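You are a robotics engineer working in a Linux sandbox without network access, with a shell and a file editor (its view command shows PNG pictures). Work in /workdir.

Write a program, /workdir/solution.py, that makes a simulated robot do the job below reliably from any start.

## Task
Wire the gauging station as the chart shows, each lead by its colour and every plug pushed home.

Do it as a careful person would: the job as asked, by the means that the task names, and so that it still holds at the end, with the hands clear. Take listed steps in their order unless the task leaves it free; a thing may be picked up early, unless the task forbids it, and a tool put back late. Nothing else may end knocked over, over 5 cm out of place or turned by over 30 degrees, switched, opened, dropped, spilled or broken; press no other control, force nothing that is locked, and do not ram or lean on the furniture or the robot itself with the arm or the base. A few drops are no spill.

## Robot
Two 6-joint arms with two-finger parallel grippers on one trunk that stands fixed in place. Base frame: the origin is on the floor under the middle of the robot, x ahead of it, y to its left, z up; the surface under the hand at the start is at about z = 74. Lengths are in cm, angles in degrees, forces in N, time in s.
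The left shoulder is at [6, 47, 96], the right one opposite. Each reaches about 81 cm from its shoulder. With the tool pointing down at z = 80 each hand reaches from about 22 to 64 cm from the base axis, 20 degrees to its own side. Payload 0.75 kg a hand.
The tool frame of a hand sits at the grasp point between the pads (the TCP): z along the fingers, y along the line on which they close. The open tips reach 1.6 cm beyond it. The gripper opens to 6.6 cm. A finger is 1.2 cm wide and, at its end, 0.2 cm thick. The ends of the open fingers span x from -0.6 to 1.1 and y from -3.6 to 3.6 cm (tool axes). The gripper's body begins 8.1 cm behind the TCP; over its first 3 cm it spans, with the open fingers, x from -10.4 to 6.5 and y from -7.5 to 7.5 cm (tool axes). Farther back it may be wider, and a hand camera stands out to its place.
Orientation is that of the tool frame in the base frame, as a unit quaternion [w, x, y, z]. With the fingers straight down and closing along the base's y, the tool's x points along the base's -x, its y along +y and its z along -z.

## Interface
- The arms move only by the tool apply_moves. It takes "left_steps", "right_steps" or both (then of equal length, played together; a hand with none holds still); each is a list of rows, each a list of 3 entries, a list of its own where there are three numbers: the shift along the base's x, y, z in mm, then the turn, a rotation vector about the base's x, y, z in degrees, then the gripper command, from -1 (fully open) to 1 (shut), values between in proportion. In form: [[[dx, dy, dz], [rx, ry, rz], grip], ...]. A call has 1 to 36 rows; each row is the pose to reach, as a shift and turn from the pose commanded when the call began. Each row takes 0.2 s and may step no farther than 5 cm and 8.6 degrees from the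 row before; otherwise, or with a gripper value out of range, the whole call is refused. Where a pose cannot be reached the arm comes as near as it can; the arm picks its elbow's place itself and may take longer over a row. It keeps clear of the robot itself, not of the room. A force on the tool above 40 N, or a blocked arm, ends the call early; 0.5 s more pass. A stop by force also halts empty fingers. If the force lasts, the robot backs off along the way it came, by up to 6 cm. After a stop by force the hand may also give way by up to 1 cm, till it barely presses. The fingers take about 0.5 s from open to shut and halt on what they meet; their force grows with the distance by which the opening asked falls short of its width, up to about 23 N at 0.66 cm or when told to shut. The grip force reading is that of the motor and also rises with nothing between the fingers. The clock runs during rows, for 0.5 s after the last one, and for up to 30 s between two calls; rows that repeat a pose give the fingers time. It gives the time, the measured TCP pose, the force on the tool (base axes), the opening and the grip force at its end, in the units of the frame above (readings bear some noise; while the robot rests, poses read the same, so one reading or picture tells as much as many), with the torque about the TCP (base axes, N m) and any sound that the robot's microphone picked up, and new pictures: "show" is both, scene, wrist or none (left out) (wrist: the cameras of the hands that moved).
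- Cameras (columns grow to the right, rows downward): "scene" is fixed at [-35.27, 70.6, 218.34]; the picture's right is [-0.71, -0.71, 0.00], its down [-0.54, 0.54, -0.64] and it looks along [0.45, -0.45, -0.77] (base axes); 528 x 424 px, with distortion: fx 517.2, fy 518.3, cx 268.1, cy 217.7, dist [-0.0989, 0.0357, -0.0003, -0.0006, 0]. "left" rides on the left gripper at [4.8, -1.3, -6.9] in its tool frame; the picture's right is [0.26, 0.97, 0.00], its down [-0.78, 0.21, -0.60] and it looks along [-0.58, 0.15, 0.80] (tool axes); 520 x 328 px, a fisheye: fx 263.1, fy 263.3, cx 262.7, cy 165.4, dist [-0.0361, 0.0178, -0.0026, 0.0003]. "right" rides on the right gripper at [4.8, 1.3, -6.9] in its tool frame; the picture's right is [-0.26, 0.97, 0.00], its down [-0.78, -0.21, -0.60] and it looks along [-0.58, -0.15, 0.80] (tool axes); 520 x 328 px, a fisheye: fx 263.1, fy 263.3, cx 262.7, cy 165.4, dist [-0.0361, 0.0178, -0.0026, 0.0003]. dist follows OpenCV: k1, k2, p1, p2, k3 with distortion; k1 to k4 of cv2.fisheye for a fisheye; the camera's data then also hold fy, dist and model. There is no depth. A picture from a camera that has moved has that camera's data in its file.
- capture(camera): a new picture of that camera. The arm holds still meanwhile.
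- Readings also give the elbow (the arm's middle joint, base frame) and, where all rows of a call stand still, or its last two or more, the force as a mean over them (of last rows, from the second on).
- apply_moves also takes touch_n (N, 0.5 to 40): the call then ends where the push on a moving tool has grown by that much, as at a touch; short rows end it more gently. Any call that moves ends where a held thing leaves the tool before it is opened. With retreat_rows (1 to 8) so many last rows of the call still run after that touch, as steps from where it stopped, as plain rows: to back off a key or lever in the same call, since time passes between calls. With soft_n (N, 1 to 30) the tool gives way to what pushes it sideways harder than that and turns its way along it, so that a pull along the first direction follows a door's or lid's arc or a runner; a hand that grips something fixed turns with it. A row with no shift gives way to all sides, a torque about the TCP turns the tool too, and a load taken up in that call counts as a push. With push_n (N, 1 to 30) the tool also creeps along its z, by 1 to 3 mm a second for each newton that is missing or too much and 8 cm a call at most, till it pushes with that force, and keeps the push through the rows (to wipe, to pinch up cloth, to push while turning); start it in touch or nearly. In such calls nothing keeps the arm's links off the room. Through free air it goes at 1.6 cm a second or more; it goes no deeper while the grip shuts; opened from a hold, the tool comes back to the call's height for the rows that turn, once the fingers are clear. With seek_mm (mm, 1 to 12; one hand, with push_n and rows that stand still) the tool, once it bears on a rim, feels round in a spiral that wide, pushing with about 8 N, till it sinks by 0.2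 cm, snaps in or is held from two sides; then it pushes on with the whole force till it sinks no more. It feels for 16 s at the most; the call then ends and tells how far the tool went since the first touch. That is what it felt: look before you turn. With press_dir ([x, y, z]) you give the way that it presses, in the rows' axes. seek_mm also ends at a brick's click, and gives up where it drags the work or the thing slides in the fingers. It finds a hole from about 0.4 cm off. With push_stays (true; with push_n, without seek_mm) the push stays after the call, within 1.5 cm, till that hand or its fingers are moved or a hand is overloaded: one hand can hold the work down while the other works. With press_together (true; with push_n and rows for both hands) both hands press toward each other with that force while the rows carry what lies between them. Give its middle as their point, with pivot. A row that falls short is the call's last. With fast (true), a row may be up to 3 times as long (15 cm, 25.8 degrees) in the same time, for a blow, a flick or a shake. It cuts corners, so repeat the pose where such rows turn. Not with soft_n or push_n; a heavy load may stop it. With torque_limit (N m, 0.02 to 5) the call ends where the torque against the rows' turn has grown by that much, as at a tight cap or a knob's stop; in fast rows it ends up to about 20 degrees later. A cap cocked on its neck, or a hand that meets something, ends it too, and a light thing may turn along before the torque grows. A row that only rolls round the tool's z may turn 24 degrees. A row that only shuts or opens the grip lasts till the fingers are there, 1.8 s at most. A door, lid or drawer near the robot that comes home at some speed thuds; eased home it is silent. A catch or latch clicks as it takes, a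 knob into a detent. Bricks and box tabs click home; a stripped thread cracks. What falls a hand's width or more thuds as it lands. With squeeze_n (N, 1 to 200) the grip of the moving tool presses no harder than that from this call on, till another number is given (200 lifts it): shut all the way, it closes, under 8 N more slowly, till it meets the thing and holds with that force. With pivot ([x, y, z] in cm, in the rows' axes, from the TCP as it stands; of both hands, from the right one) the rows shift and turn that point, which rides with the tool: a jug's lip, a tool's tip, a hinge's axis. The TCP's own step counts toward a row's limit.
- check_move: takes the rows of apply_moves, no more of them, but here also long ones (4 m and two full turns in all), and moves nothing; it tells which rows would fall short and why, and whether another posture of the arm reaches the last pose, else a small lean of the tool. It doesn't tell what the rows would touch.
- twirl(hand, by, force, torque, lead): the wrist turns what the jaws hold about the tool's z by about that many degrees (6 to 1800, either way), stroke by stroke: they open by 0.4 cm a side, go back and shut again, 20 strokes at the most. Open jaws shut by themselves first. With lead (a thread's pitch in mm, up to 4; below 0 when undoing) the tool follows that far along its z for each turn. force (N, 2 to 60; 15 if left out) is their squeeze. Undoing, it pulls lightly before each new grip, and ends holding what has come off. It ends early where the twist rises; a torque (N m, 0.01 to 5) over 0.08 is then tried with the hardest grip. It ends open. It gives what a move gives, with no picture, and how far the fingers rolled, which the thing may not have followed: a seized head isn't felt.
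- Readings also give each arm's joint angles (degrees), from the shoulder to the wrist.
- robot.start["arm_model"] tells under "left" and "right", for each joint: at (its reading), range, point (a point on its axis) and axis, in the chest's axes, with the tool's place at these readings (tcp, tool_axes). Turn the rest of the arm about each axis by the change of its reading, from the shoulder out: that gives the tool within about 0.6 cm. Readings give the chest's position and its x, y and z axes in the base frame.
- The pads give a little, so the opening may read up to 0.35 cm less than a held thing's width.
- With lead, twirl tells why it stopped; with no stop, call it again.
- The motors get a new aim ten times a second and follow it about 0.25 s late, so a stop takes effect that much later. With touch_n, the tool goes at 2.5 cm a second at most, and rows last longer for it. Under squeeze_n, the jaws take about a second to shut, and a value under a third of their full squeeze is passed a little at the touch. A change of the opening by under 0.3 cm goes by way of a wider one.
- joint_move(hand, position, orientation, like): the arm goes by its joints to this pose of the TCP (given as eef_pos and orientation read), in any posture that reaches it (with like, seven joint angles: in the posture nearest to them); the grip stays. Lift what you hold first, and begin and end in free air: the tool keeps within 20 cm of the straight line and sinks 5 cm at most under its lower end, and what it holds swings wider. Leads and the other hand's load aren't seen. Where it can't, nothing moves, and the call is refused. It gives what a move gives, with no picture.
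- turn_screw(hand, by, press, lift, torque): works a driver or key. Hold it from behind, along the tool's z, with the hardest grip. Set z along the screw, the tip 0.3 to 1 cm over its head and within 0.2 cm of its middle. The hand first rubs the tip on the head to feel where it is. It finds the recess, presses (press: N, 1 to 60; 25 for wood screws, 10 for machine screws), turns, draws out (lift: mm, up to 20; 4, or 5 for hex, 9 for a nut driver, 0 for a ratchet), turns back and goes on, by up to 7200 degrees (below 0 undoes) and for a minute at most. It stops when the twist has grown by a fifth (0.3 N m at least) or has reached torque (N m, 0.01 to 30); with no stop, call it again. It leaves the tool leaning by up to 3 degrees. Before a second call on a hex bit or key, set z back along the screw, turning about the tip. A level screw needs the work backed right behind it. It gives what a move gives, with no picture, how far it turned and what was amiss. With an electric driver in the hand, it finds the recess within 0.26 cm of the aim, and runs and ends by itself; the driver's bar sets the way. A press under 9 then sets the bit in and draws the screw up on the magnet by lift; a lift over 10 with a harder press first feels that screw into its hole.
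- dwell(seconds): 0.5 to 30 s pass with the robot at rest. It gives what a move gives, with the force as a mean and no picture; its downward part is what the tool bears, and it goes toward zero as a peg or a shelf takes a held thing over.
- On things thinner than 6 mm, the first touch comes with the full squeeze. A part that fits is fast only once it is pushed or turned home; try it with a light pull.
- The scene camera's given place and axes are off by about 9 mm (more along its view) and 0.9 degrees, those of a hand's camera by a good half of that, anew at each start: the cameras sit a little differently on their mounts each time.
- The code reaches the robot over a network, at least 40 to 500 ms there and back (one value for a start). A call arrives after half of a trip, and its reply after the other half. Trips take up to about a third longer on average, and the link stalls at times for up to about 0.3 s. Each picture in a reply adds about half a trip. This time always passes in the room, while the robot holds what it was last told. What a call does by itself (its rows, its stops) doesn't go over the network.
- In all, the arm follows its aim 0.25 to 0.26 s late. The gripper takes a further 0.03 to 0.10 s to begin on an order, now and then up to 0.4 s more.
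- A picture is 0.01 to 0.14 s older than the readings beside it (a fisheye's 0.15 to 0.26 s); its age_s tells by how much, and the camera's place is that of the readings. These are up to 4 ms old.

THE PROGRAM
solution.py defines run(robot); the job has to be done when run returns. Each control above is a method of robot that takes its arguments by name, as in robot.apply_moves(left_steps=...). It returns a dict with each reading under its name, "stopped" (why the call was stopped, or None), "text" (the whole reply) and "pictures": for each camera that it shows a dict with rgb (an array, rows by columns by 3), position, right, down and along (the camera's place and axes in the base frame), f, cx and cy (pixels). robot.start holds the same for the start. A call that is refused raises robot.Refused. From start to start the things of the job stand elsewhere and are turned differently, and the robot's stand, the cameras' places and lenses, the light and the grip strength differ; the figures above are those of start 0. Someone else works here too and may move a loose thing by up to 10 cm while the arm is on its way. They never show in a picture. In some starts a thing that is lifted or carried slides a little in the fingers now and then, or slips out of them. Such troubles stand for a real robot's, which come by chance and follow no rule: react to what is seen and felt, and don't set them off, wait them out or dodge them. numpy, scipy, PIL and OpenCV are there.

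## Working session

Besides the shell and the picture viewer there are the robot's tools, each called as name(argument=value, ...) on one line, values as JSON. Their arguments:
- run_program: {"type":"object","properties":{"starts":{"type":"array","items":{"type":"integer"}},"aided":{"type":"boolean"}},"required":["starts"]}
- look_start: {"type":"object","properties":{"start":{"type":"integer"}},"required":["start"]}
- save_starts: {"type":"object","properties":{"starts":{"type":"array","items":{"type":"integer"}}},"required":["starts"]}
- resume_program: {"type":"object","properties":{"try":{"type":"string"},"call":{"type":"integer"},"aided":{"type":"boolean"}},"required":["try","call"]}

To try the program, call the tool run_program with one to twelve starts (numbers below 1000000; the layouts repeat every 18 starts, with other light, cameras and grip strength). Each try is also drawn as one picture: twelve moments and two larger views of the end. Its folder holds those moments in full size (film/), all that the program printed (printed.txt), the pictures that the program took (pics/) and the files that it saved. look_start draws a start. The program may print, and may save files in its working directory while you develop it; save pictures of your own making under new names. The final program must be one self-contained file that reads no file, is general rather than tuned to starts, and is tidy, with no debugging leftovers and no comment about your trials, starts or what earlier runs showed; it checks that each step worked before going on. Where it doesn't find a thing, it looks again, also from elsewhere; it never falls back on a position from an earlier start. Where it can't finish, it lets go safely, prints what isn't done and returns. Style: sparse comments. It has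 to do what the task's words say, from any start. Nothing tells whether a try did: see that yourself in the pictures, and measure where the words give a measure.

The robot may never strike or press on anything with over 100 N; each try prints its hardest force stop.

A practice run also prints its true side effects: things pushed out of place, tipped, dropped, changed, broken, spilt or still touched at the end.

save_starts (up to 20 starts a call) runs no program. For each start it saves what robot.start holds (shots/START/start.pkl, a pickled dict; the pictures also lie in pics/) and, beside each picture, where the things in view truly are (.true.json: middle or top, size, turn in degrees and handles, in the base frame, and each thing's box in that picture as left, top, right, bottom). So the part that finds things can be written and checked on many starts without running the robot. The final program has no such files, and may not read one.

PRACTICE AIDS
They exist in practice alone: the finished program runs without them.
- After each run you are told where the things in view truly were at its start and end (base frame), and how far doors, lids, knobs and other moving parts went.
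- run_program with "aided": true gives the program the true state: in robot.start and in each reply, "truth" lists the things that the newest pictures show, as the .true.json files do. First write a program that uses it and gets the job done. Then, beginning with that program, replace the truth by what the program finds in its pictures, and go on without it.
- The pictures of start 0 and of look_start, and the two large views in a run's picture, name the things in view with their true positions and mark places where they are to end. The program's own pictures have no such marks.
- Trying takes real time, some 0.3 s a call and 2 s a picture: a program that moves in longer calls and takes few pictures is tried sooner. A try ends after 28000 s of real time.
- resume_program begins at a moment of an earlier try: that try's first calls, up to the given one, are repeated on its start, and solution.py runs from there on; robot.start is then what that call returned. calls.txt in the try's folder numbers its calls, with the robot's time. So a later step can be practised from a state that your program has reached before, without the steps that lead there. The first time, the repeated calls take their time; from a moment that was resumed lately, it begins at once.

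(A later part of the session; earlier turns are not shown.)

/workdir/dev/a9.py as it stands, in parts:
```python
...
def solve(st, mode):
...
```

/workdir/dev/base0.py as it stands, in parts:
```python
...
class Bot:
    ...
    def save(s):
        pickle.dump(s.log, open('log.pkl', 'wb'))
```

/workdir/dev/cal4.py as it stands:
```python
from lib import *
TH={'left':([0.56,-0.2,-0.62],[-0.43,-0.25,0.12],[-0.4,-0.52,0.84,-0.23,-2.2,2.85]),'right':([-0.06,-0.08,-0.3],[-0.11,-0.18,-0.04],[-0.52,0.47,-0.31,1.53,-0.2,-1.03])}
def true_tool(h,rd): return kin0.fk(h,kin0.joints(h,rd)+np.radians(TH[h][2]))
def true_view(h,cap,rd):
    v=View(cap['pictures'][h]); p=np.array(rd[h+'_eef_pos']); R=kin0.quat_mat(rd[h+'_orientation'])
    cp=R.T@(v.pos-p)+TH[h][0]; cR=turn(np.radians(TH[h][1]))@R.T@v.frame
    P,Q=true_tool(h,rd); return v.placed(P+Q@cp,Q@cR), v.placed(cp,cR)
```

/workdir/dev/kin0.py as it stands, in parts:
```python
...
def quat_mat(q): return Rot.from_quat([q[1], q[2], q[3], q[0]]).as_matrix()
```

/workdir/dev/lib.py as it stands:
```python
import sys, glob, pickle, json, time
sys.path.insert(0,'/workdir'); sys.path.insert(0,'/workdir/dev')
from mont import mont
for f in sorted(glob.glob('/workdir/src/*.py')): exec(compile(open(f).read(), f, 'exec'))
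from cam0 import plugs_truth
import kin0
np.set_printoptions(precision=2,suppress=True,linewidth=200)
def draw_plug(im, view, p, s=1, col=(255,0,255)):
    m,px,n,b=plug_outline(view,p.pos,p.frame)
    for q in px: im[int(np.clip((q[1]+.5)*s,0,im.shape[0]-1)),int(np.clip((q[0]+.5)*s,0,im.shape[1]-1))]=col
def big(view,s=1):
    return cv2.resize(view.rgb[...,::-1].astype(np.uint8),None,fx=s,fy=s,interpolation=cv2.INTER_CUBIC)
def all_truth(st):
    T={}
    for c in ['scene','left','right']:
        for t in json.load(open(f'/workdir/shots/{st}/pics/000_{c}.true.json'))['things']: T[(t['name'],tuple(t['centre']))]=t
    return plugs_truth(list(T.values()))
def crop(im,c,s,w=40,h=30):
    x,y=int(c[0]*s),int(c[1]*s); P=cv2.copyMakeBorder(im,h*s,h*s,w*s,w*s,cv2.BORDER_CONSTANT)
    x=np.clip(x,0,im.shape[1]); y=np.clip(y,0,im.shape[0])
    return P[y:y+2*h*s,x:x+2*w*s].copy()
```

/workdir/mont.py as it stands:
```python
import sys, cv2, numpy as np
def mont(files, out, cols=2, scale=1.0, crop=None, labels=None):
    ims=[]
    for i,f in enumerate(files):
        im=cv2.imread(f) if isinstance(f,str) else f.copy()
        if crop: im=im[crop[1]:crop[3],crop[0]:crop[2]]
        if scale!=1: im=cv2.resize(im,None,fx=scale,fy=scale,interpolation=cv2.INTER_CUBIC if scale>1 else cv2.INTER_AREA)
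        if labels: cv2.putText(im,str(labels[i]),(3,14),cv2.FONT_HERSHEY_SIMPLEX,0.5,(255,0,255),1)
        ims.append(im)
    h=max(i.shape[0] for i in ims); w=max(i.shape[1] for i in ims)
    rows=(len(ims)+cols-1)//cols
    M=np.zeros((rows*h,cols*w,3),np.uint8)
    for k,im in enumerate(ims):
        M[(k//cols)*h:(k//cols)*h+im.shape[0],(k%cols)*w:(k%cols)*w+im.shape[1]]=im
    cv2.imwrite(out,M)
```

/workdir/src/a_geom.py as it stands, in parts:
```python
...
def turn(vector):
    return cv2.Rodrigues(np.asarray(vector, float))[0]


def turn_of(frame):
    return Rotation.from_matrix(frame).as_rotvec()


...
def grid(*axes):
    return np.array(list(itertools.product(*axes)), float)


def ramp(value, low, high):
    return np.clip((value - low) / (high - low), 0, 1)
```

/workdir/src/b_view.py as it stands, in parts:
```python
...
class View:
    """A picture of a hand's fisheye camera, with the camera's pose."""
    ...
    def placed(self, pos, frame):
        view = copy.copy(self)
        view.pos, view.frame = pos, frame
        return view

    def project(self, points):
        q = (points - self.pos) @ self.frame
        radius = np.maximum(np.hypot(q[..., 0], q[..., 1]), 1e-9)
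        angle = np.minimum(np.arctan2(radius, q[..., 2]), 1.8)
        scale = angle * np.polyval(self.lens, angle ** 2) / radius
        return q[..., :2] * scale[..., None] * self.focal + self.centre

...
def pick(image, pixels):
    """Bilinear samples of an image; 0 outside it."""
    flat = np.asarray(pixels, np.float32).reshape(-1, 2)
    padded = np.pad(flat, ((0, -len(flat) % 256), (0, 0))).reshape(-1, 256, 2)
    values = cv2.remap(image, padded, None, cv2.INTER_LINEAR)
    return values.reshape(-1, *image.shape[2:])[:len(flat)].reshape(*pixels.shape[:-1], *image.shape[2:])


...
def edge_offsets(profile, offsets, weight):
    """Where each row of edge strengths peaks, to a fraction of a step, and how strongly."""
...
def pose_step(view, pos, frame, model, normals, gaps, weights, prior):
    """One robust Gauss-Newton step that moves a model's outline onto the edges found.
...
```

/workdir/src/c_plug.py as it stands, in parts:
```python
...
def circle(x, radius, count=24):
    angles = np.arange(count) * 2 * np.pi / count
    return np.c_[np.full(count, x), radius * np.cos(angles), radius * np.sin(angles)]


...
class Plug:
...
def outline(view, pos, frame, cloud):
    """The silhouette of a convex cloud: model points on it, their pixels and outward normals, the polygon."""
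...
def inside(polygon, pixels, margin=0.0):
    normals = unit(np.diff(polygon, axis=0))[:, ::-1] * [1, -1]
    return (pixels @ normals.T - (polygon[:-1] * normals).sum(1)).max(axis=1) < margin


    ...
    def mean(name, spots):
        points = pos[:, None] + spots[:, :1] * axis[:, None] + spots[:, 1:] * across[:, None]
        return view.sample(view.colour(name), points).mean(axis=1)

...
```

View /workdir/v/a.png

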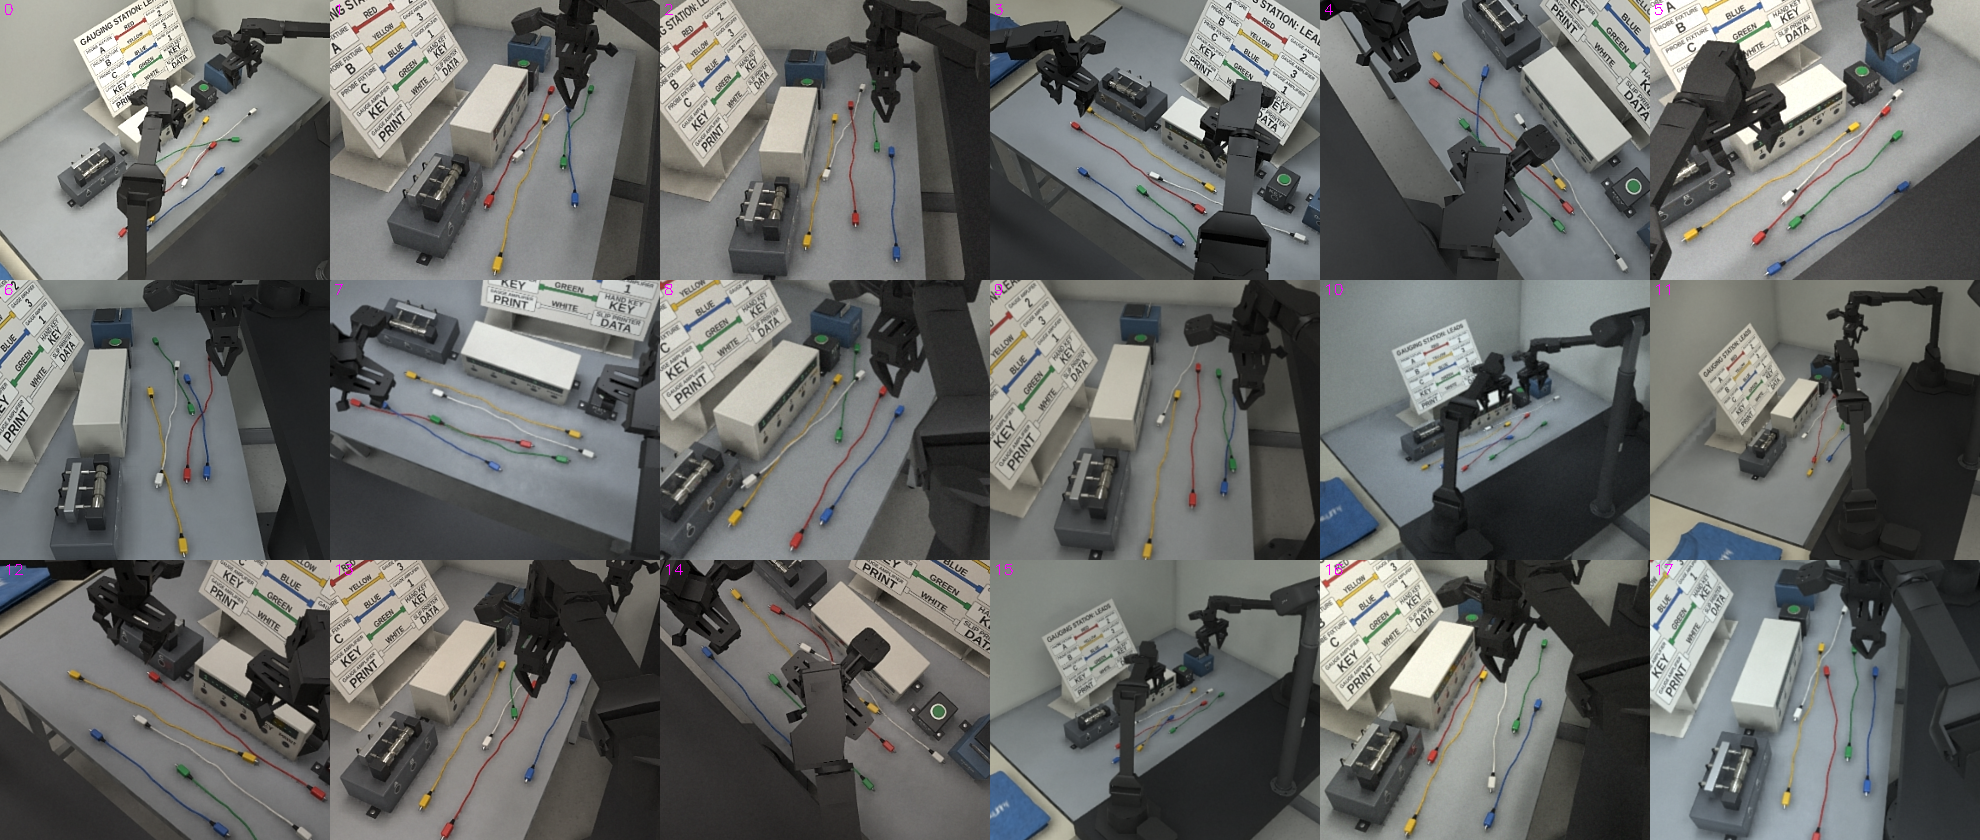

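```bash
cd /workdir; python3 - <<'E'
import sys; sys.path.insert(0,'dev')
from lib import *
log=pickle.load(open(f'runs/007_start14/log.pkl','rb'))
ims=[log[i][2]['pictures'][log[i][1]]['rgb'][...,::-1] for i in (0,1,2,24,4,5,26,27,14)]
mont(ims,'v/b.png',3,1.0)
E
```

```text
(no output)
```

View /workdir/v/b.png

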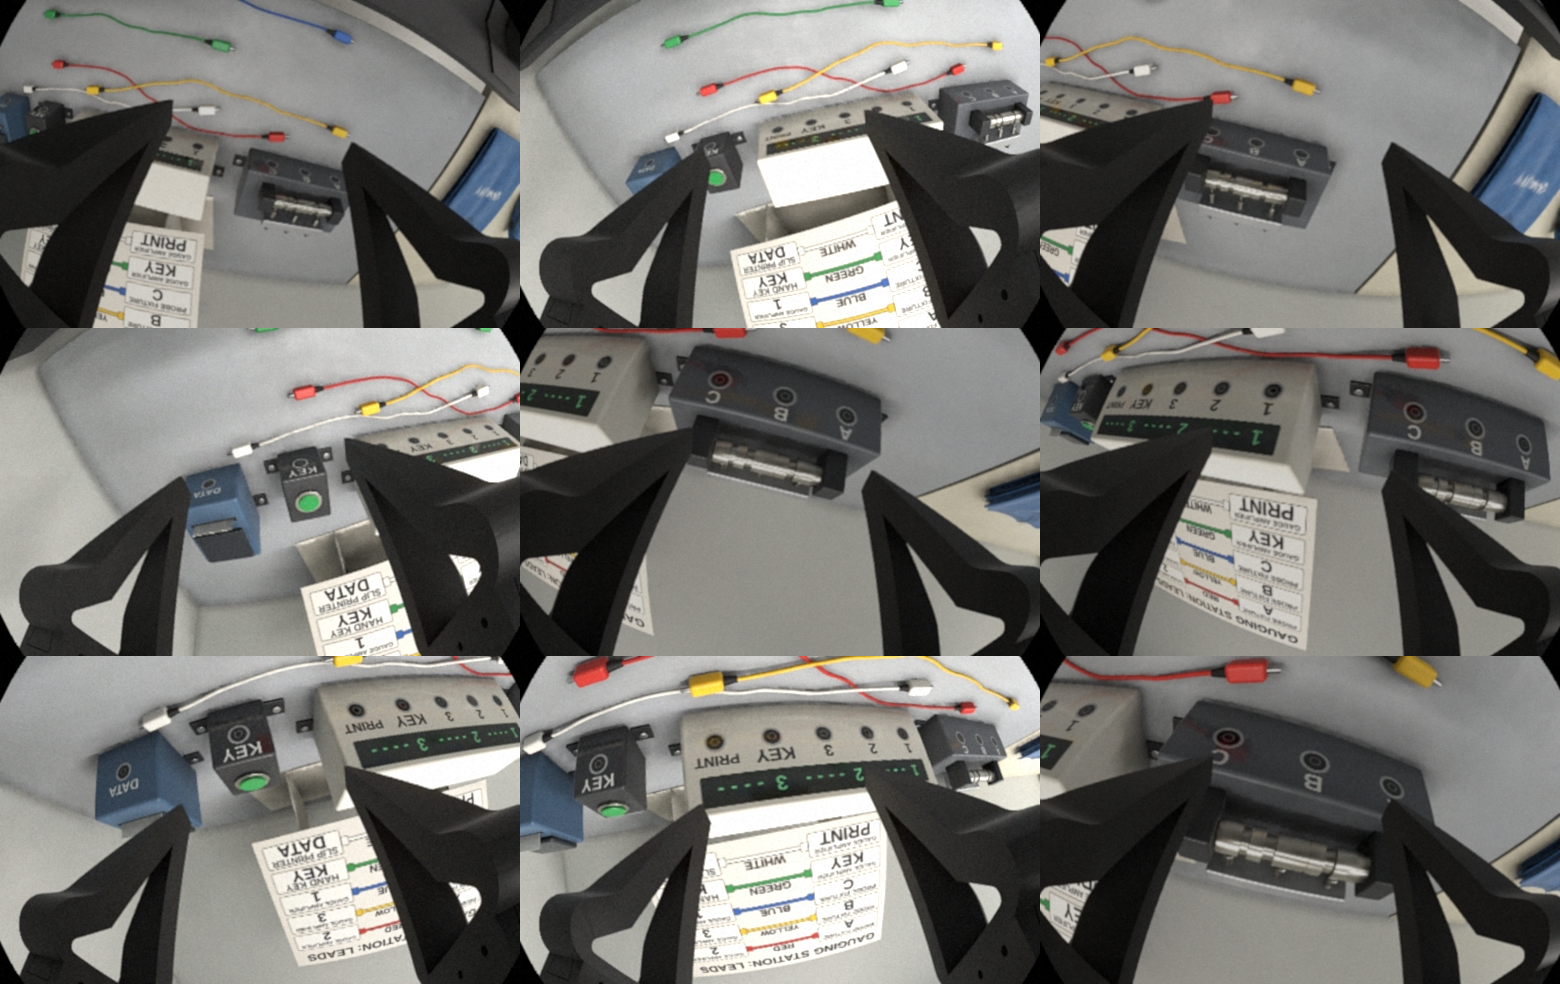

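```bash
cd /workdir; python3 - <<'E'
import sys; sys.path.insert(0,'dev')
from lib import *
import PIL; from PIL import ImageFont, features
print(PIL.__version__, features.check('freetype2'), ImageFont.load_default(40).getname())
fs=sorted(glob.glob('runs/005_start0/pics/*_right.png')); print([f[-13:-10] for f in fs])
fs2=sorted(glob.glob('runs/006_start0/pics/*_right.png'))
fs4=sorted(glob.glob('runs/004_start0/pics/*_right.png')); print([f[-13:-10] for f in fs4])
mont(fs4[-6:-1]+fs2[:7:2],'v/b.png',3,1.15)
E
cat runs/006_start0/printed.txt | cut -c1-200 | head -50; cat dev/exp5.py | head -60; ls runs/008_start0
```

```text
12.3.0 True ('Aileron', 'Regular')
['023', '025', '027', '029', '032', '034', '036']
['000', '002', '005', '007', '009', '011', '014', '016', '018', '021']
 [ 47.75 -42.78  78.42] [-0.1  0.4 -0.1] None [10.8, 0.8, -8.1] 1.4 17.8 []
[[47.7, -42.7, 77.4], 90, 152.0]
 [ 47.61 -42.79  78.84] [-0.1  0.9 -0.4] None [-0.6, -0.4, -8.9] 1.4 18.8 []
[[47.6, -42.7, 77.8], 90, 9.0]
 [ 48.95 -42.53  79.67] [ 0.1 -0.9 -0.1] None [-7.5, 0.0, 2.3] 1.4 19.9 []
[[48.9, -42.5, 78.6], 91, -176.0]
 [ 49.18 -42.48  79.64] [ 0.1 -0.7  0. ] None [-15.0, -0.7, 3.8] 1.4 21.1 []
[[49.1, -42.4, 78.6], 91, -176.0]
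 [ 49.22 -42.45  79.34] [ 0.1 -0.   0.2] None [-20.8, -0.4, 5.0] 1.4 22.3 []
[[49.2, -42.4, 78.3], 91, -175.0]
 [ 49.49 -42.46  79.11] [-0.   0.3  0.1] None [-17.2, -1.4, -0.7] 1.4 23.6 []
[[49.5, -42.4, 78.1], 88, -2.0]
 [ 49.9  -42.49  79.07] [-0.   0.4  0.1] None [-19.6, -2.0, 4.5] 1.4 24.8 []
[[49.8, -42.4, 78.1], 88, -2.0]
 [ 50.12 -42.49  79.08] [-0.   0.7  0.2] None [-24.5, -1.3, 5.7] 1.4 26.1 ['heard: snap']
[[50.0, -42.5, 78.1], 88, 2.0]
 [ 50.19 -42.5   79.  ] [-0.2  1.2  0.3] None [-28.6, -2.7, 9.0] 1.4 27.3 []
[[50.1, -42.5, 78.0], 90, -44.0]
 [ 50.21 -42.51  78.98] [-0.2  1.9  0.4] stopped in row 3 (right hand): the force on the tool passed its limit at 40 N (the readings are from after the stop); the commanded pose is now the measured on
[[50.1, -42.5, 78.0], 90, -148.0]
 [ 50.18 -42.51  78.99] [-0.1  1.5  0.3] None [12.0, 0.8, -1.4] 1.4 29.9 ['stops so far: 1, the hardest at 40 N']
[[50.1, -42.5, 78.0], 91, -156.0]
 [ 49.92 -42.51  78.96] [0.1 1.  0.4] None [20.2, 1.6, -6.0] 1.4 31.1 ['stops so far: 1, the hardest at 40 N']
[[49.8, -42.5, 77.9], 91, -159.0]
 [ 48.92 -42.57  78.77] [-0.1  1.8  0.3] None [7.5, 0.0, -3.7] 1.4 32.4 ['heard: pop', 'stops so far: 1, the hardest at 40 N']
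[[48.8, -42.5, 77.8], 91, -140.0]
 [ 48.2  -42.67  78.47] [-0.1  2.5  0.1] None [11.3, 2.1, -7.2] 1.4 33.6 ['stops so far: 1, the hardest at 40 N']
[[48.1, -42.6, 77.5], 90, -72.0]
 [ 47.76 -42.68  78.45] [-0.1  2.5  0.1] None [11.5, 1.0, -7.5] 1.4 34.8 ['stops so far: 1, the hardest at 40 N']
[[47.6, -42.7, 77.4], 90, -70.0]
 [ 47.2  -42.69  78.5 ] [-0.1  2.4  0.1] None [11.7, 0.6, -7.1] 1.4 36.1 ['stops so far: 1, the hardest at 40 N']
[[47.1, -42.6, 77.5], 90, -81.0]
def run(robot):
    b = Bot(robot)
    moves = []
    def rec(h, dp, dr, tag, **kw):
        r = b.rel(h, dp, dr, **kw)
        moves.append((h, tag, np.array(dp, float), np.array(dr, float), {k: v for k, v in r.items() if k.startswith(h + '_') or k in ('t', 'stopped')}))
    def jstep(h, dq, tag, **kw):
        q = joints(h, b.last); p, R, J = fk(h, q, True); t = J @ np.radians(dq)
        rec(h, t[:3], np.degrees(t[3:]), tag, **kw)
    b.goto('left', [28, 42, 100], tool_axes(0, 10))
    h = 'right'
    for pos, pitch in (([44, -38, 86], 15), ([46, -8, 86], 25)):
        b.goto(h, pos, tool_axes(0, pitch)); rec(h, [0,0,0], [0,0,0], 'init')
        for st in (0.2, 0.6):
            for sg in (1, -1, -1, 1):
                for i in range(int(2.4 / st + 0.01)):
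                    jstep(h, sg * st * np.array([0.5, 1, -1, 1, 1, 1]), st, n=1)
        rec(h, [0,0,0], [0,0,0], 'wait', n=10)
    pickle.dump(moves, open('moves.pkl', 'wb'))
calls.txt
film
film.png
moves.pkl
pics
printed.txt
solution.py
```

View /workdir/v/b.png

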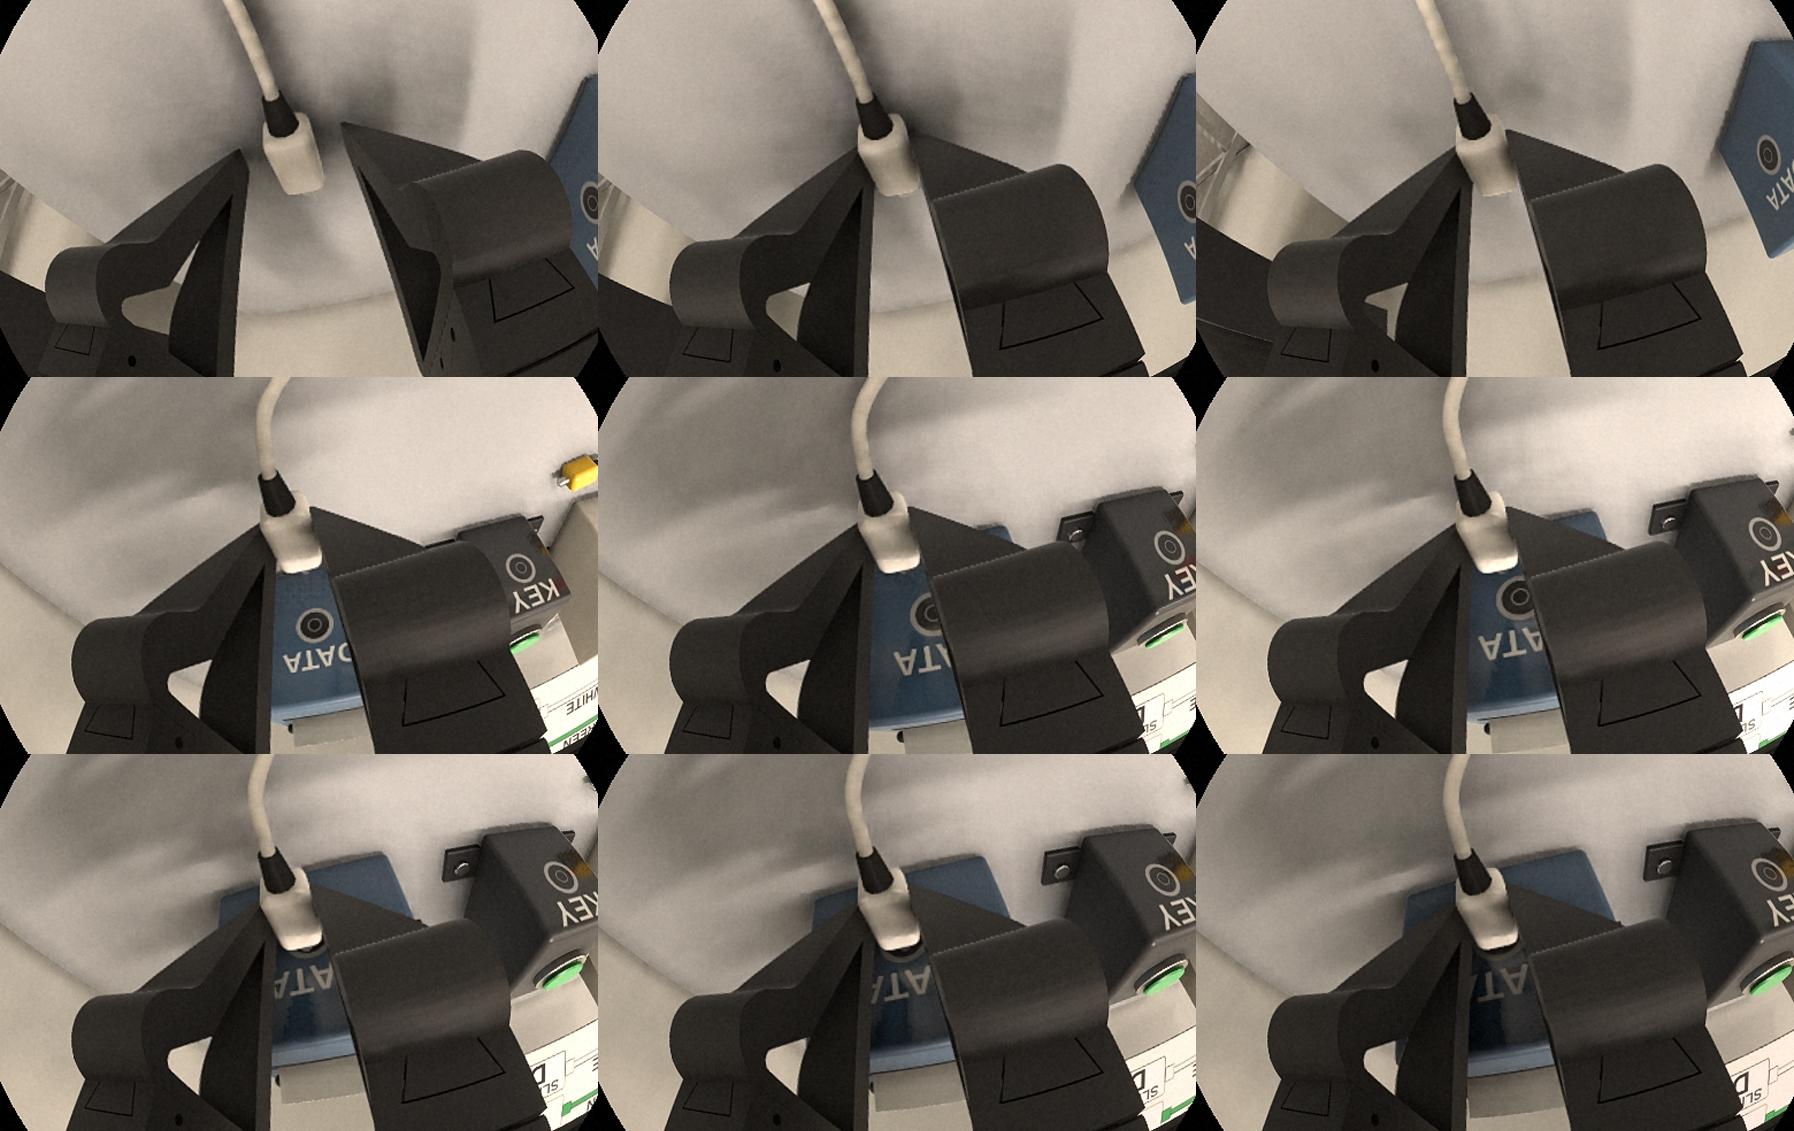

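```bash
cd /workdir; cat > dev/a15.py <<'E'
from cal4 import *
log=pickle.load(open('runs/009_start4/log.pkl','rb'))
items=[]
for tag,h,cap,rd in log[:10]:
    _,v=true_view(h,cap,rd); m=(cv2.GaussianBlur(v.grey,(0,0),0.7)<85).astype(np.uint8)
    m=cv2.morphologyEx(m,cv2.MORPH_OPEN,np.ones((3,3),np.uint8))
    n,lab,stt,_=cv2.connectedComponentsWithStats(m); m=np.isin(lab,[k for k in range(1,n) if stt[k,4]>3000]).astype(np.uint8)
    cs,_=cv2.findContours(m,cv2.RETR_EXTERNAL,cv2.CHAIN_APPROX_NONE); m=np.zeros_like(m); cv2.drawContours(m,cs,-1,1,-1)
    items.append((v,rd[h+'_width'],m))
# rows: x, z, inner y, outer y
def pieces(x):
    blade=x[:20].reshape(5,4); xc,zc,r,ti,tc=x[20:25]; base=x[25:41].reshape(4,4)
    a=np.arange(12)*np.pi/6
    return [blade,np.c_[xc+r*np.cos(a),zc+r*np.sin(a),np.full(12,ti),np.full(12,tc)],base]
def cloud(pc,w,s): return np.r_[np.c_[pc[:,0],s*(w/2+pc[:,2]),pc[:,1]],np.c_[pc[:,0],s*(w/2+pc[:,3]),pc[:,1]]]
def poly(v,C):
    q=(C-v.pos)@v.frame; o=cv2.convexHull((q[:,:2]/np.maximum(q[:,2:],0.05)).astype(np.float32),returnPoints=False).ravel()
    A=C[o]; B=np.roll(A,-1,0); t=np.linspace(0,1,12,endpoint=False)[None,:,None]
    return v.project((A[:,None]*(1-t)+B[:,None]*t).reshape(-1,3))
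def render(v,w,x):
    m=np.zeros(v.grey.shape,np.uint8)
    for pc in pieces(x):
        for s in (-1,1):
            t=np.zeros_like(m); cv2.fillPoly(t,[np.round(poly(v,cloud(pc,w,s))*16).astype(np.int32)],255,cv2.LINE_AA,4); m=np.maximum(m,t)
    return m/255.
if __name__=='__main__':
  x0=np.array([-0.1,1.55,0,0.2, 0.6,1.6,0,0.2, 1.74,-3.4,0,2.3, -2.5,-5.2,0,2.3, 0,-6,0,2.3,  1.74,-5.0,0.94,0.1,2.57, 2.3,-5.5,0.1,2.5, 2.3,-7.5,0.1,2.5, -2.3,-7.5,0.1,2.5, -2.3,-5.5,0.1,2.5])
  def res(x):
    return np.concatenate([(cv2.GaussianBlur(((render(v,w,x)-m)*v.free).astype(np.float32),(0,0),1.5))[::2,::2].ravel() for v,w,m in items[:8]]+[(x-x0)/0.7]).astype(np.float32)
  x=x0.copy()
  for it in range(16):
    f=res(x); d=0.04 if it<8 else 0.02; J=np.array([(res(x+d*e)-res(x-d*e))/(2*d) for e in np.eye(len(x))],np.float32).T
    x-=np.linalg.solve(J.T@J+np.eye(len(x))*20,J.T@f)*1.0
    if it%3==0: print(it,(f**2).sum())
  print(pieces(x)[0],x[20:25],pieces(x)[2]); np.save('dev/finger2.npy',x)
  ims=[]
  for v,w,m in [items[i] for i in (0,1,4,7)]:
    im=(255*(big(v)/255.)**0.6).astype(np.uint8); r=(render(v,w,x)>0.5).astype(np.uint8); im[cv2.morphologyEx(r,cv2.MORPH_GRADIENT,np.ones((2,2),np.uint8))>0]=(255,0,255); ims.append(im)
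  mont(ims,'v/c.png',2,1.4)
E
time python3 dev/a15.py
```

```text
0 10753.887
3 5702.067
6 3765.978
9 3211.0225
12 2950.6191
15 2816.8452
[[-0.28  1.26  0.06  0.2 ]
 [ 0.69  1.58  0.02  0.18]
 [ 1.77 -3.65  0.3   2.48]
 [-2.78 -5.36  0.77  2.38]
 [-1.48 -4.88  0.54  2.99]] [ 1.77 -5.15  0.96  0.53  2.48] [[ 1.94 -5.33  0.52  2.51]
 [ 2.57 -8.11  0.65  2.11]
 [-1.41 -7.15  0.86  2.5 ]
 [-2.49 -5.5   0.68  2.5 ]]
real	0m15.272s
user	0m16.628s
sys	0m0.707s
```

View /workdir/v/c.png

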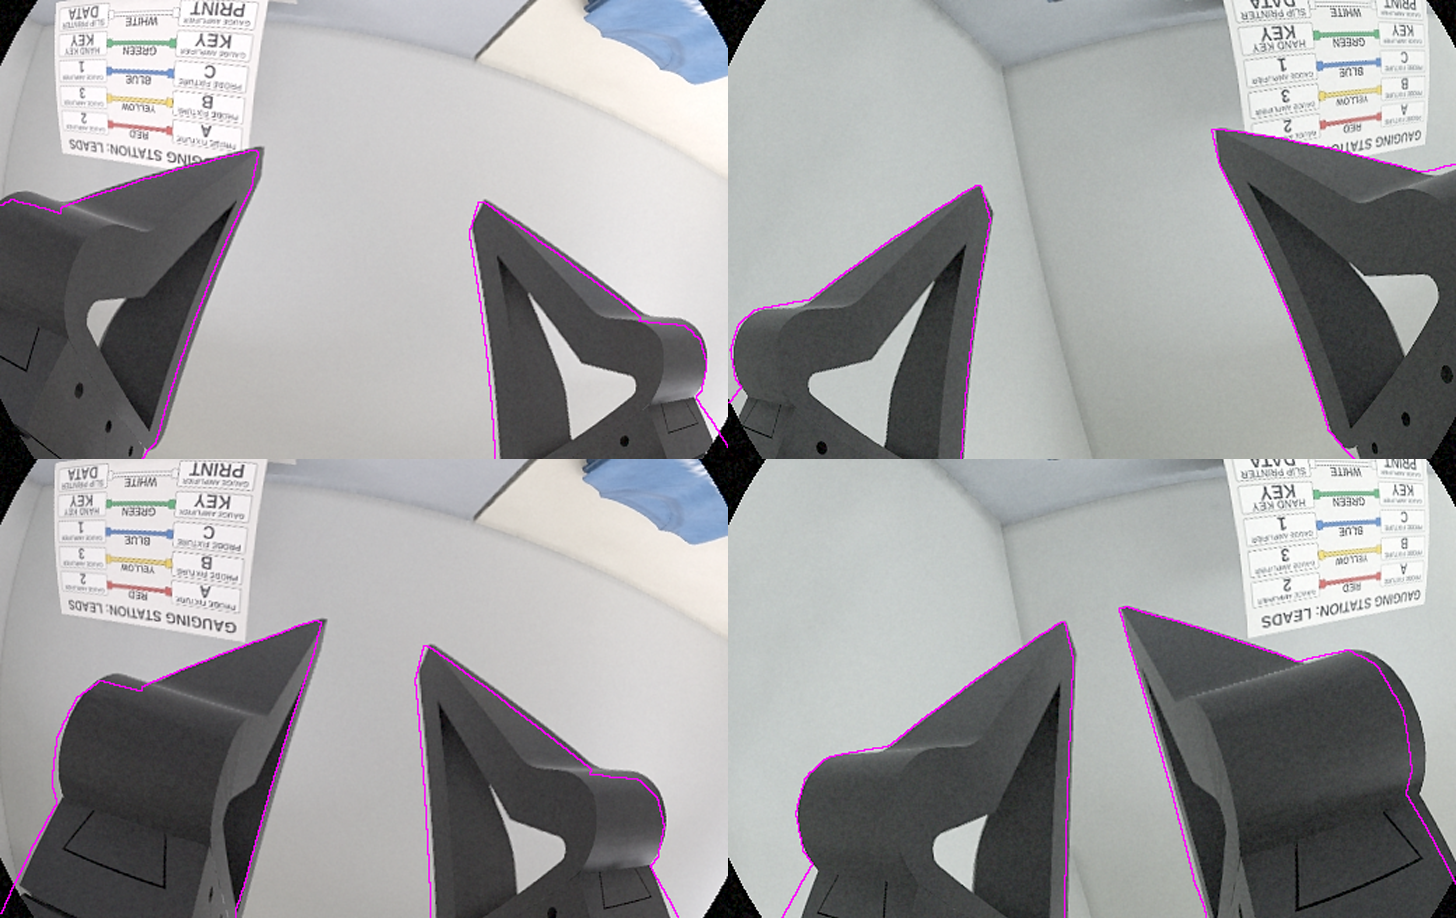

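```bash
cd /workdir; cat > src/e_finger.py <<'E'
# Fingers, in the tool's frame, with y counted outward from the pad

def prism(rows):
    """A convex part from rows of x, z, inner y and outer y."""
    rows = np.asarray(rows, float)
    return np.r_[rows[:, [0, 2, 1]], rows[:, [0, 3, 1]]]


BLADE = prism([(-0.28, 1.26, 0.06, 0.2), (0.69, 1.58, 0.02, 0.18), (1.77, -3.65, 0.3, 2.48),
               (-2.78, -5.36, 0.77, 2.38), (-1.48, -4.88, 0.54, 2.99)])
KNUCKLE = prism([(1.77 + x, z - 5.15, 0.5, 2.55) for _, x, z in circle(0, 1.0, 12)])
FINGER_BASE = prism([(2.0, -5.3, 0.5, 2.55), (2.6, -8.1, 0.6, 2.2), (-1.4, -7.2, 0.8, 2.5), (-2.5, -5.5, 0.7, 2.5)])


def both_fingers(part, width):
    return [(part + width / 2 * Y) * [1, side, 1] for side in (1, -1)]


def finger_mask(view, width):
    """Where the fingers hide the room, for a view that is placed in the tool's frame."""
    mask = np.zeros(view.grey.shape, np.uint8)
    for part, margin in ((BLADE, 5), (KNUCKLE, 13), (FINGER_BASE, 13)):
        for cloud in both_fingers(part, width):
            polygon = [np.round(outline(view, np.zeros(3), np.eye(3), cloud)[1]).astype(np.int32)]
            cv2.fillPoly(mask, polygon, 1)
            cv2.polylines(mask, polygon, True, 1, margin)
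    return mask


def blade_outline(view, pos, frame, width, origin):
    knuckles = [outline(view, pos, frame, cloud - origin)[3] for cloud in both_fingers(KNUCKLE, width)]
    blades = [outline(view, pos, frame, cloud - origin) for cloud in both_fingers(BLADE, width)]
    model, pixels, normals = (np.concatenate([blade[k] for blade in blades]) for k in range(3))
    keep = (model + origin)[:, 2] > -3.2
    keep &= ~inside(knuckles[0], pixels, 6) & ~inside(knuckles[1], pixels, 6) & (pick(view.free, pixels) > 0.99)
    return model[keep], pixels[keep], normals[keep]


def fit_mount(view, width):
    """Where a camera truly sits on its tool, from the fingers' edges; the view is placed in the tool's frame."""
    light = np.log(view.smooth.mean(axis=2) + 10)
    model, _, normals = blade_outline(view, view.pos, np.eye(3), width, view.pos)
    places = view.pos + grid(*[np.arange(-1.2, 1.21, 0.15)] * 3)
    pixels = view.project(places[:, None] + model[::3])
    contrast = pick(light, pixels + 4 * normals[::3]) - pick(light, pixels - 4 * normals[::3])
    pos, frame = places[np.argmax(np.clip(contrast, -0.3, 0.6).sum(1))], np.eye(3)
    prior = (view.pos, np.eye(3), [0.4] * 3 + [0.006] * 3)
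    for reach in (7, 5, 3, 2, 2):
        model, pixels, normals = blade_outline(view, pos, frame, width, view.pos)
        offsets = np.linspace(-reach - 0.5, reach + 0.5, 4 * reach + 3)
        line = pixels[:, None] + normals[:, None] * offsets[:, None]
        inner, outer = (pick(view.grey, line + s * normals[:, None]) for s in (-0.8, 0.8))
        gaps, found = edge_offsets(outer - inner, offsets, np.exp(-0.5 * (offsets / reach) ** 2))
        weights = ramp(found, 4, 20)
        pos, frame, misses = pose_step(view, pos, frame, model, normals, gaps, 0.3 * weights, prior)
    fit_mount.debug = (model + view.pos, pixels + gaps[:, None] * normals, normals, weights, misses)
    return view.pos + (view.pos - pos) @ frame, frame.T @ view.frame, float(((np.abs(misses) < 1.5) * weights).mean())
E
cat > dev/a16.py <<'E'
from cal4 import *
import lib
def in_tool(h,pic,rd):
    v=View(pic); p=np.array(rd[h+'_eef_pos']); R=kin0.quat_mat(rd[h+'_orientation'])
    return v.placed(R.T@(v.pos-p),R.T@v.frame)
items=[]
for st in range(18):
    S=pickle.load(open(f'shots/{st}/start.pkl','rb'))
    for h in HANDS: items.append(((st,h),in_tool(h,S['pictures'][h],S),S[h+'_width']))
for tag,h,cap,rd in pickle.load(open('runs/009_start4/log.pkl','rb'))[:8]:
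    items.append(((4,h),in_tool(h,cap['pictures'][h],rd),rd[h+'_width']))
keys=sorted({k for k,_,_ in items})
B=np.array([(-0.28, 1.26, 0.06, 0.2), (0.69, 1.58, 0.02, 0.18), (1.77, -3.65, 0.3, 2.48),(-2.78, -5.36, 0.77, 2.38)])
B0=B.copy(); B0[0]=(-0.35,1.55,0,0.2); B0[1]=(0.65,1.6,0,0.2)
SB=np.array([(.3,.2,.01,.1),(.1,.03,.01,.1),(.5,.5,.5,.5),(.5,.5,.5,.5)])
from scipy.optimize import least_squares
for rnd in range(3):
    lib.BLADE=prism(B); data=[]; M={}
    for k,v,w in items:
        cp,cR,sc=fit_mount(v,w); model,px,n,wt,miss=fit_mount.debug
        M[k]=np.r_[cp-v.pos,turn_of(cR@v.frame.T)]
        # barycentric edge coordinates
        side=np.sign(model[:,1]); loc=model*np.c_[np.ones(len(side)),side,np.ones(len(side))]-w/2*Y
        P=lib.BLADE; best=np.full(len(loc),9.); Wt=np.zeros((len(loc),len(P)))
        for i in range(len(P)):
            for j in range(i):
                t=np.clip((loc-P[i])@(P[j]-P[i])/((P[j]-P[i])**2).sum(),0,1); d=np.linalg.norm(P[i]+t[:,None]*(P[j]-P[i])-loc,axis=1); u=d<best
                Wt[u]=0; Wt[u,i]=1-t[u]; Wt[u,j]=t[u]; best[u]=d[u]
        if sc>0.5: data.append((k,v,w,Wt,side,px,n,wt*(np.abs(miss)<2.5)*(1 if w>6 else 2)))
        if rnd==2: print(k,round(w,1),M[k][:3],np.degrees(M[k][3:]),round(sc,2),round(np.median(np.abs(miss)),2))
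    def res(x):
        b=x[:16].reshape(4,4); P=prism(b); m=x[16:].reshape(-1,6); out=[((b-B0)/SB).ravel(),(m/([0.3]*3+[0.005]*3)).ravel()]
        for k,v,w,Wt,side,px,n,wt in data:
            mk=m[keys.index(k)]; pts=Wt@P+w/2*Y; pts[:,1]*=side
            out.append(((v.placed(v.pos+mk[:3],turn(mk[3:])@v.frame).project(pts)-px)*n).sum(1)*wt*0.6)
        for h in HANDS: out.append((m[keys.index((4,h))]-np.r_[TH[h][0],np.radians(TH[h][1])])/([0.08]*3+[0.003]*3))
        return np.concatenate(out)
    r=least_squares(res,np.r_[B.ravel(),np.concatenate([M[k] for k in keys])],loss='soft_l1',max_nfev=6,x_scale='jac')
    B=r.x[:16].reshape(4,4); m=r.x[16:].reshape(-1,6); print(B,r.cost); print('mean',m.mean(0),'sd',m[:,:3].std(0),np.degrees(m[:,3:].std(0)),[m[keys.index((4,h))] for h in HANDS])
E
time python3 dev/a16.py
```

```text
[[-0.18  1.58 -0.    0.2 ]
 [ 0.8   1.54 -0.01  0.14]
 [ 1.83 -3.55  0.71  2.38]
 [-2.65 -5.27  0.67  2.38]] 409.7161467270096
mean [-0.11  0.02  0.05 -0.   -0.    0.  ] sd [0.47 0.33 0.55] [0.18 0.19 0.33] [array([ 0.5 , -0.39, -0.59, -0.01, -0.  , -0.  ]), array([-0.05, -0.16, -0.24, -0.  ,  0.  ,  0.  ])]
[[-0.2   1.58 -0.    0.2 ]
 [ 0.8   1.58 -0.    0.17]
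 [ 1.82 -3.49  0.3   2.4 ]
 [-2.61 -5.19  0.67  2.38]] 354.5077698603395
mean [-0.09  0.01  0.05 -0.   -0.    0.  ] sd [0.47 0.34 0.61] [0.17 0.2  0.3 ] [array([ 0.53, -0.39, -0.64, -0.01, -0.  , -0.  ]), array([-0.03, -0.15, -0.19, -0.  , -0.  ,  0.  ])]
(0, 'left') 6.6 [-0.07  0.62 -0.27] [-0.04 -0.04 -0.05] 0.96 0.09
(0, 'right') 6.6 [ 0.27  0.37 -0.67] [-0.37  0.15  0.47] 0.98 0.15
(1, 'left') 6.6 [ 0.22 -0.22 -0.01] [-0.03  0.08 -0.07] 0.93 0.12
(1, 'right') 6.6 [ 0.04 -0.41  0.17] [ 0.11 -0.07 -0.03] 0.93 0.1
(2, 'left') 6.6 [-0.06  0.29 -0.08] [ 0.08  0.09 -0.47] 0.93 0.15
(2, 'right') 6.6 [-0.2  -0.41 -0.74] [ 0.16 -0.27 -0.31] 0.93 0.17
(3, 'left') 6.6 [ 0.16 -0.05 -0.01] [-0.   -0.02 -0.01] 0.97 0.09
(3, 'right') 6.6 [0.31 0.32 0.02] [ 0.09  0.16 -0.2 ] 0.93 0.12
(4, 'left') 6.6 [ 0.59 -0.3  -0.71] [-0.2  -0.11  0.14] 0.97 0.11
(4, 'right') 6.6 [-0.1  -0.12 -0.21] [-0.04 -0.13  0.05] 0.98 0.11
(5, 'left') 6.6 [-0.74 -0.09  0.15] [-0.06  0.01  0.26] 0.95 0.12
(5, 'right') 6.6 [ 0.07 -0.22  0.21] [-0.15 -0.18  0.48] 0.88 0.26
(6, 'left') 6.6 [-0.12 -0.43  0.01] [-0.02 -0.03  0.02] 0.96 0.09
(6, 'right') 6.6 [-0.29 -0.41  0.79] [-0.31  0.05  0.36] 0.93 0.14
(7, 'left') 6.6 [ 0.09 -0.21 -0.22] [-0.14  0.03  0.13] 0.97 0.12
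(7, 'right') 6.6 [-0.58  0.61  1.03] [-0.43 -0.07  0.43] 1.0 0.12
(8, 'left') 6.6 [ 0.04  0.25 -0.22] [-0.2   0.11  0.01] 0.94 0.13
(8, 'right') 6.6 [-0.24  0.17  0.33] [ 0.16 -0.31 -0.35] 0.94 0.16
(9, 'left') 6.6 [-0.8  -0.23  0.23] [-0.36 -0.24  0.41] 0.97 0.12
(9, 'right') 6.6 [-0.45 -0.21  0.29] [ 0.   -0.    0.23] 0.99 0.1
(10, 'left') 6.6 [-0.84 -0.33  1.12] [-0.06 -0.33 -0.04] 0.98 0.15
(10, 'right') 6.6 [-1.09  0.04  0.92] [-0.21 -0.45  0.01] 0.98 0.18
(11, 'left') 6.6 [-0.38  0.38 -0.45] [-0.04 -0.25 -0.14] 0.98 0.11
(11, 'right') 6.6 [-0.55 -0.37  0.69] [ 0.16  0.2  -0.3 ] 0.92 0.15
(12, 'left') 6.6 [-0.9   0.3   0.95] [-0.1   0.13  0.05] 0.89 0.11
(12, 'right') 6.6 [ 0.44 -0.28 -0.17] [-0.24 -0.13  0.5 ] 0.94 0.14
(13, 'left') 6.6 [ 0.83 -0.05 -0.63] [-0.01  0.27 -0.09] 0.97 0.12
(13, 'right') 6.6 [ 0.41  0.51 -0.83] [-0.2   0.    0.12] 0.97 0.12
(14, 'left') 6.6 [-0.11  0.06  0.41] [-0.22  0.18  0.08] 0.94 0.14
(14, 'right') 6.6 [ 0.54  0.16 -0.08] [ 0.14 -0.02 -0.1 ] 0.92 0.15
(15, 'left') 6.6 [ 0.51 -0.37 -1.91] [-0.   -0.03 -0.06] 0.97 0.13
(15, 'right') 6.6 [0.36 0.33 0.05] [-0.24 -0.18  0.39] 0.93 0.14
(16, 'left') 6.6 [-0.08  0.13  0.18] [-0.    0.15 -0.05] 0.92 0.13
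(16, 'right') 6.6 [0.51 0.6  0.39] [ 0.24  0.17 -0.38] 0.97 0.14
(17, 'left') 6.6 [-0.67  0.39  0.74] [-0.19 -0.12 -0.07] 0.9 0.15
(17, 'right') 6.6 [-0.49 -0.47  0.36] [-0.04  0.09  0.48] 0.89 0.21
(4, 'left') 6.6 [ 0.51 -0.33 -0.66] [-0.11 -0.11  0.02] 1.0 0.09
(4, 'right') 6.6 [-0.03 -0.13 -0.17] [-0.06 -0.09  0.1 ] 1.0 0.1
(4, 'left') 4.6 [ 0.51 -0.36 -0.67] [-0.23 -0.04  0.14] 1.0 0.11
(4, 'right') 4.6 [-0.01 -0.15 -0.18] [-0.02 -0.07  0.09] 0.99 0.08
(4, 'left') 3.0 [ 0.52 -0.32 -0.62] [-0.16 -0.06  0.08] 1.0 0.13
(4, 'right') 3.0 [-0.03 -0.18 -0.18] [-0.07 -0.04  0.11] 1.0 0.12
(4, 'left') 1.5 [ 0.32 -0.25 -0.15] [-0.25 -0.05  0.27] 0.96 0.26
(4, 'right') 1.5 [-0.03 -0.12 -0.23] [-0.04 -0.02  0.07] 1.0 0.12
[[-0.21  1.61 -0.    0.2 ]
 [ 0.77  1.6   0.    0.17]
 [ 1.81 -3.49  0.62  2.38]
 [-2.62 -5.13  0.66  2.38]] 376.3061447591108
mean [-0.12  0.01  0.08 -0.   -0.    0.  ] sd [0.47 0.34 0.61] [0.17 0.21 0.29] [array([ 0.5 , -0.38, -0.62, -0.01, -0.  , -0.  ]), array([-0.05, -0.15, -0.17, -0.  , -0.  ,  0.  ])]
real	0m13.314s
user	0m15.705s
sys	0m0.763s
```

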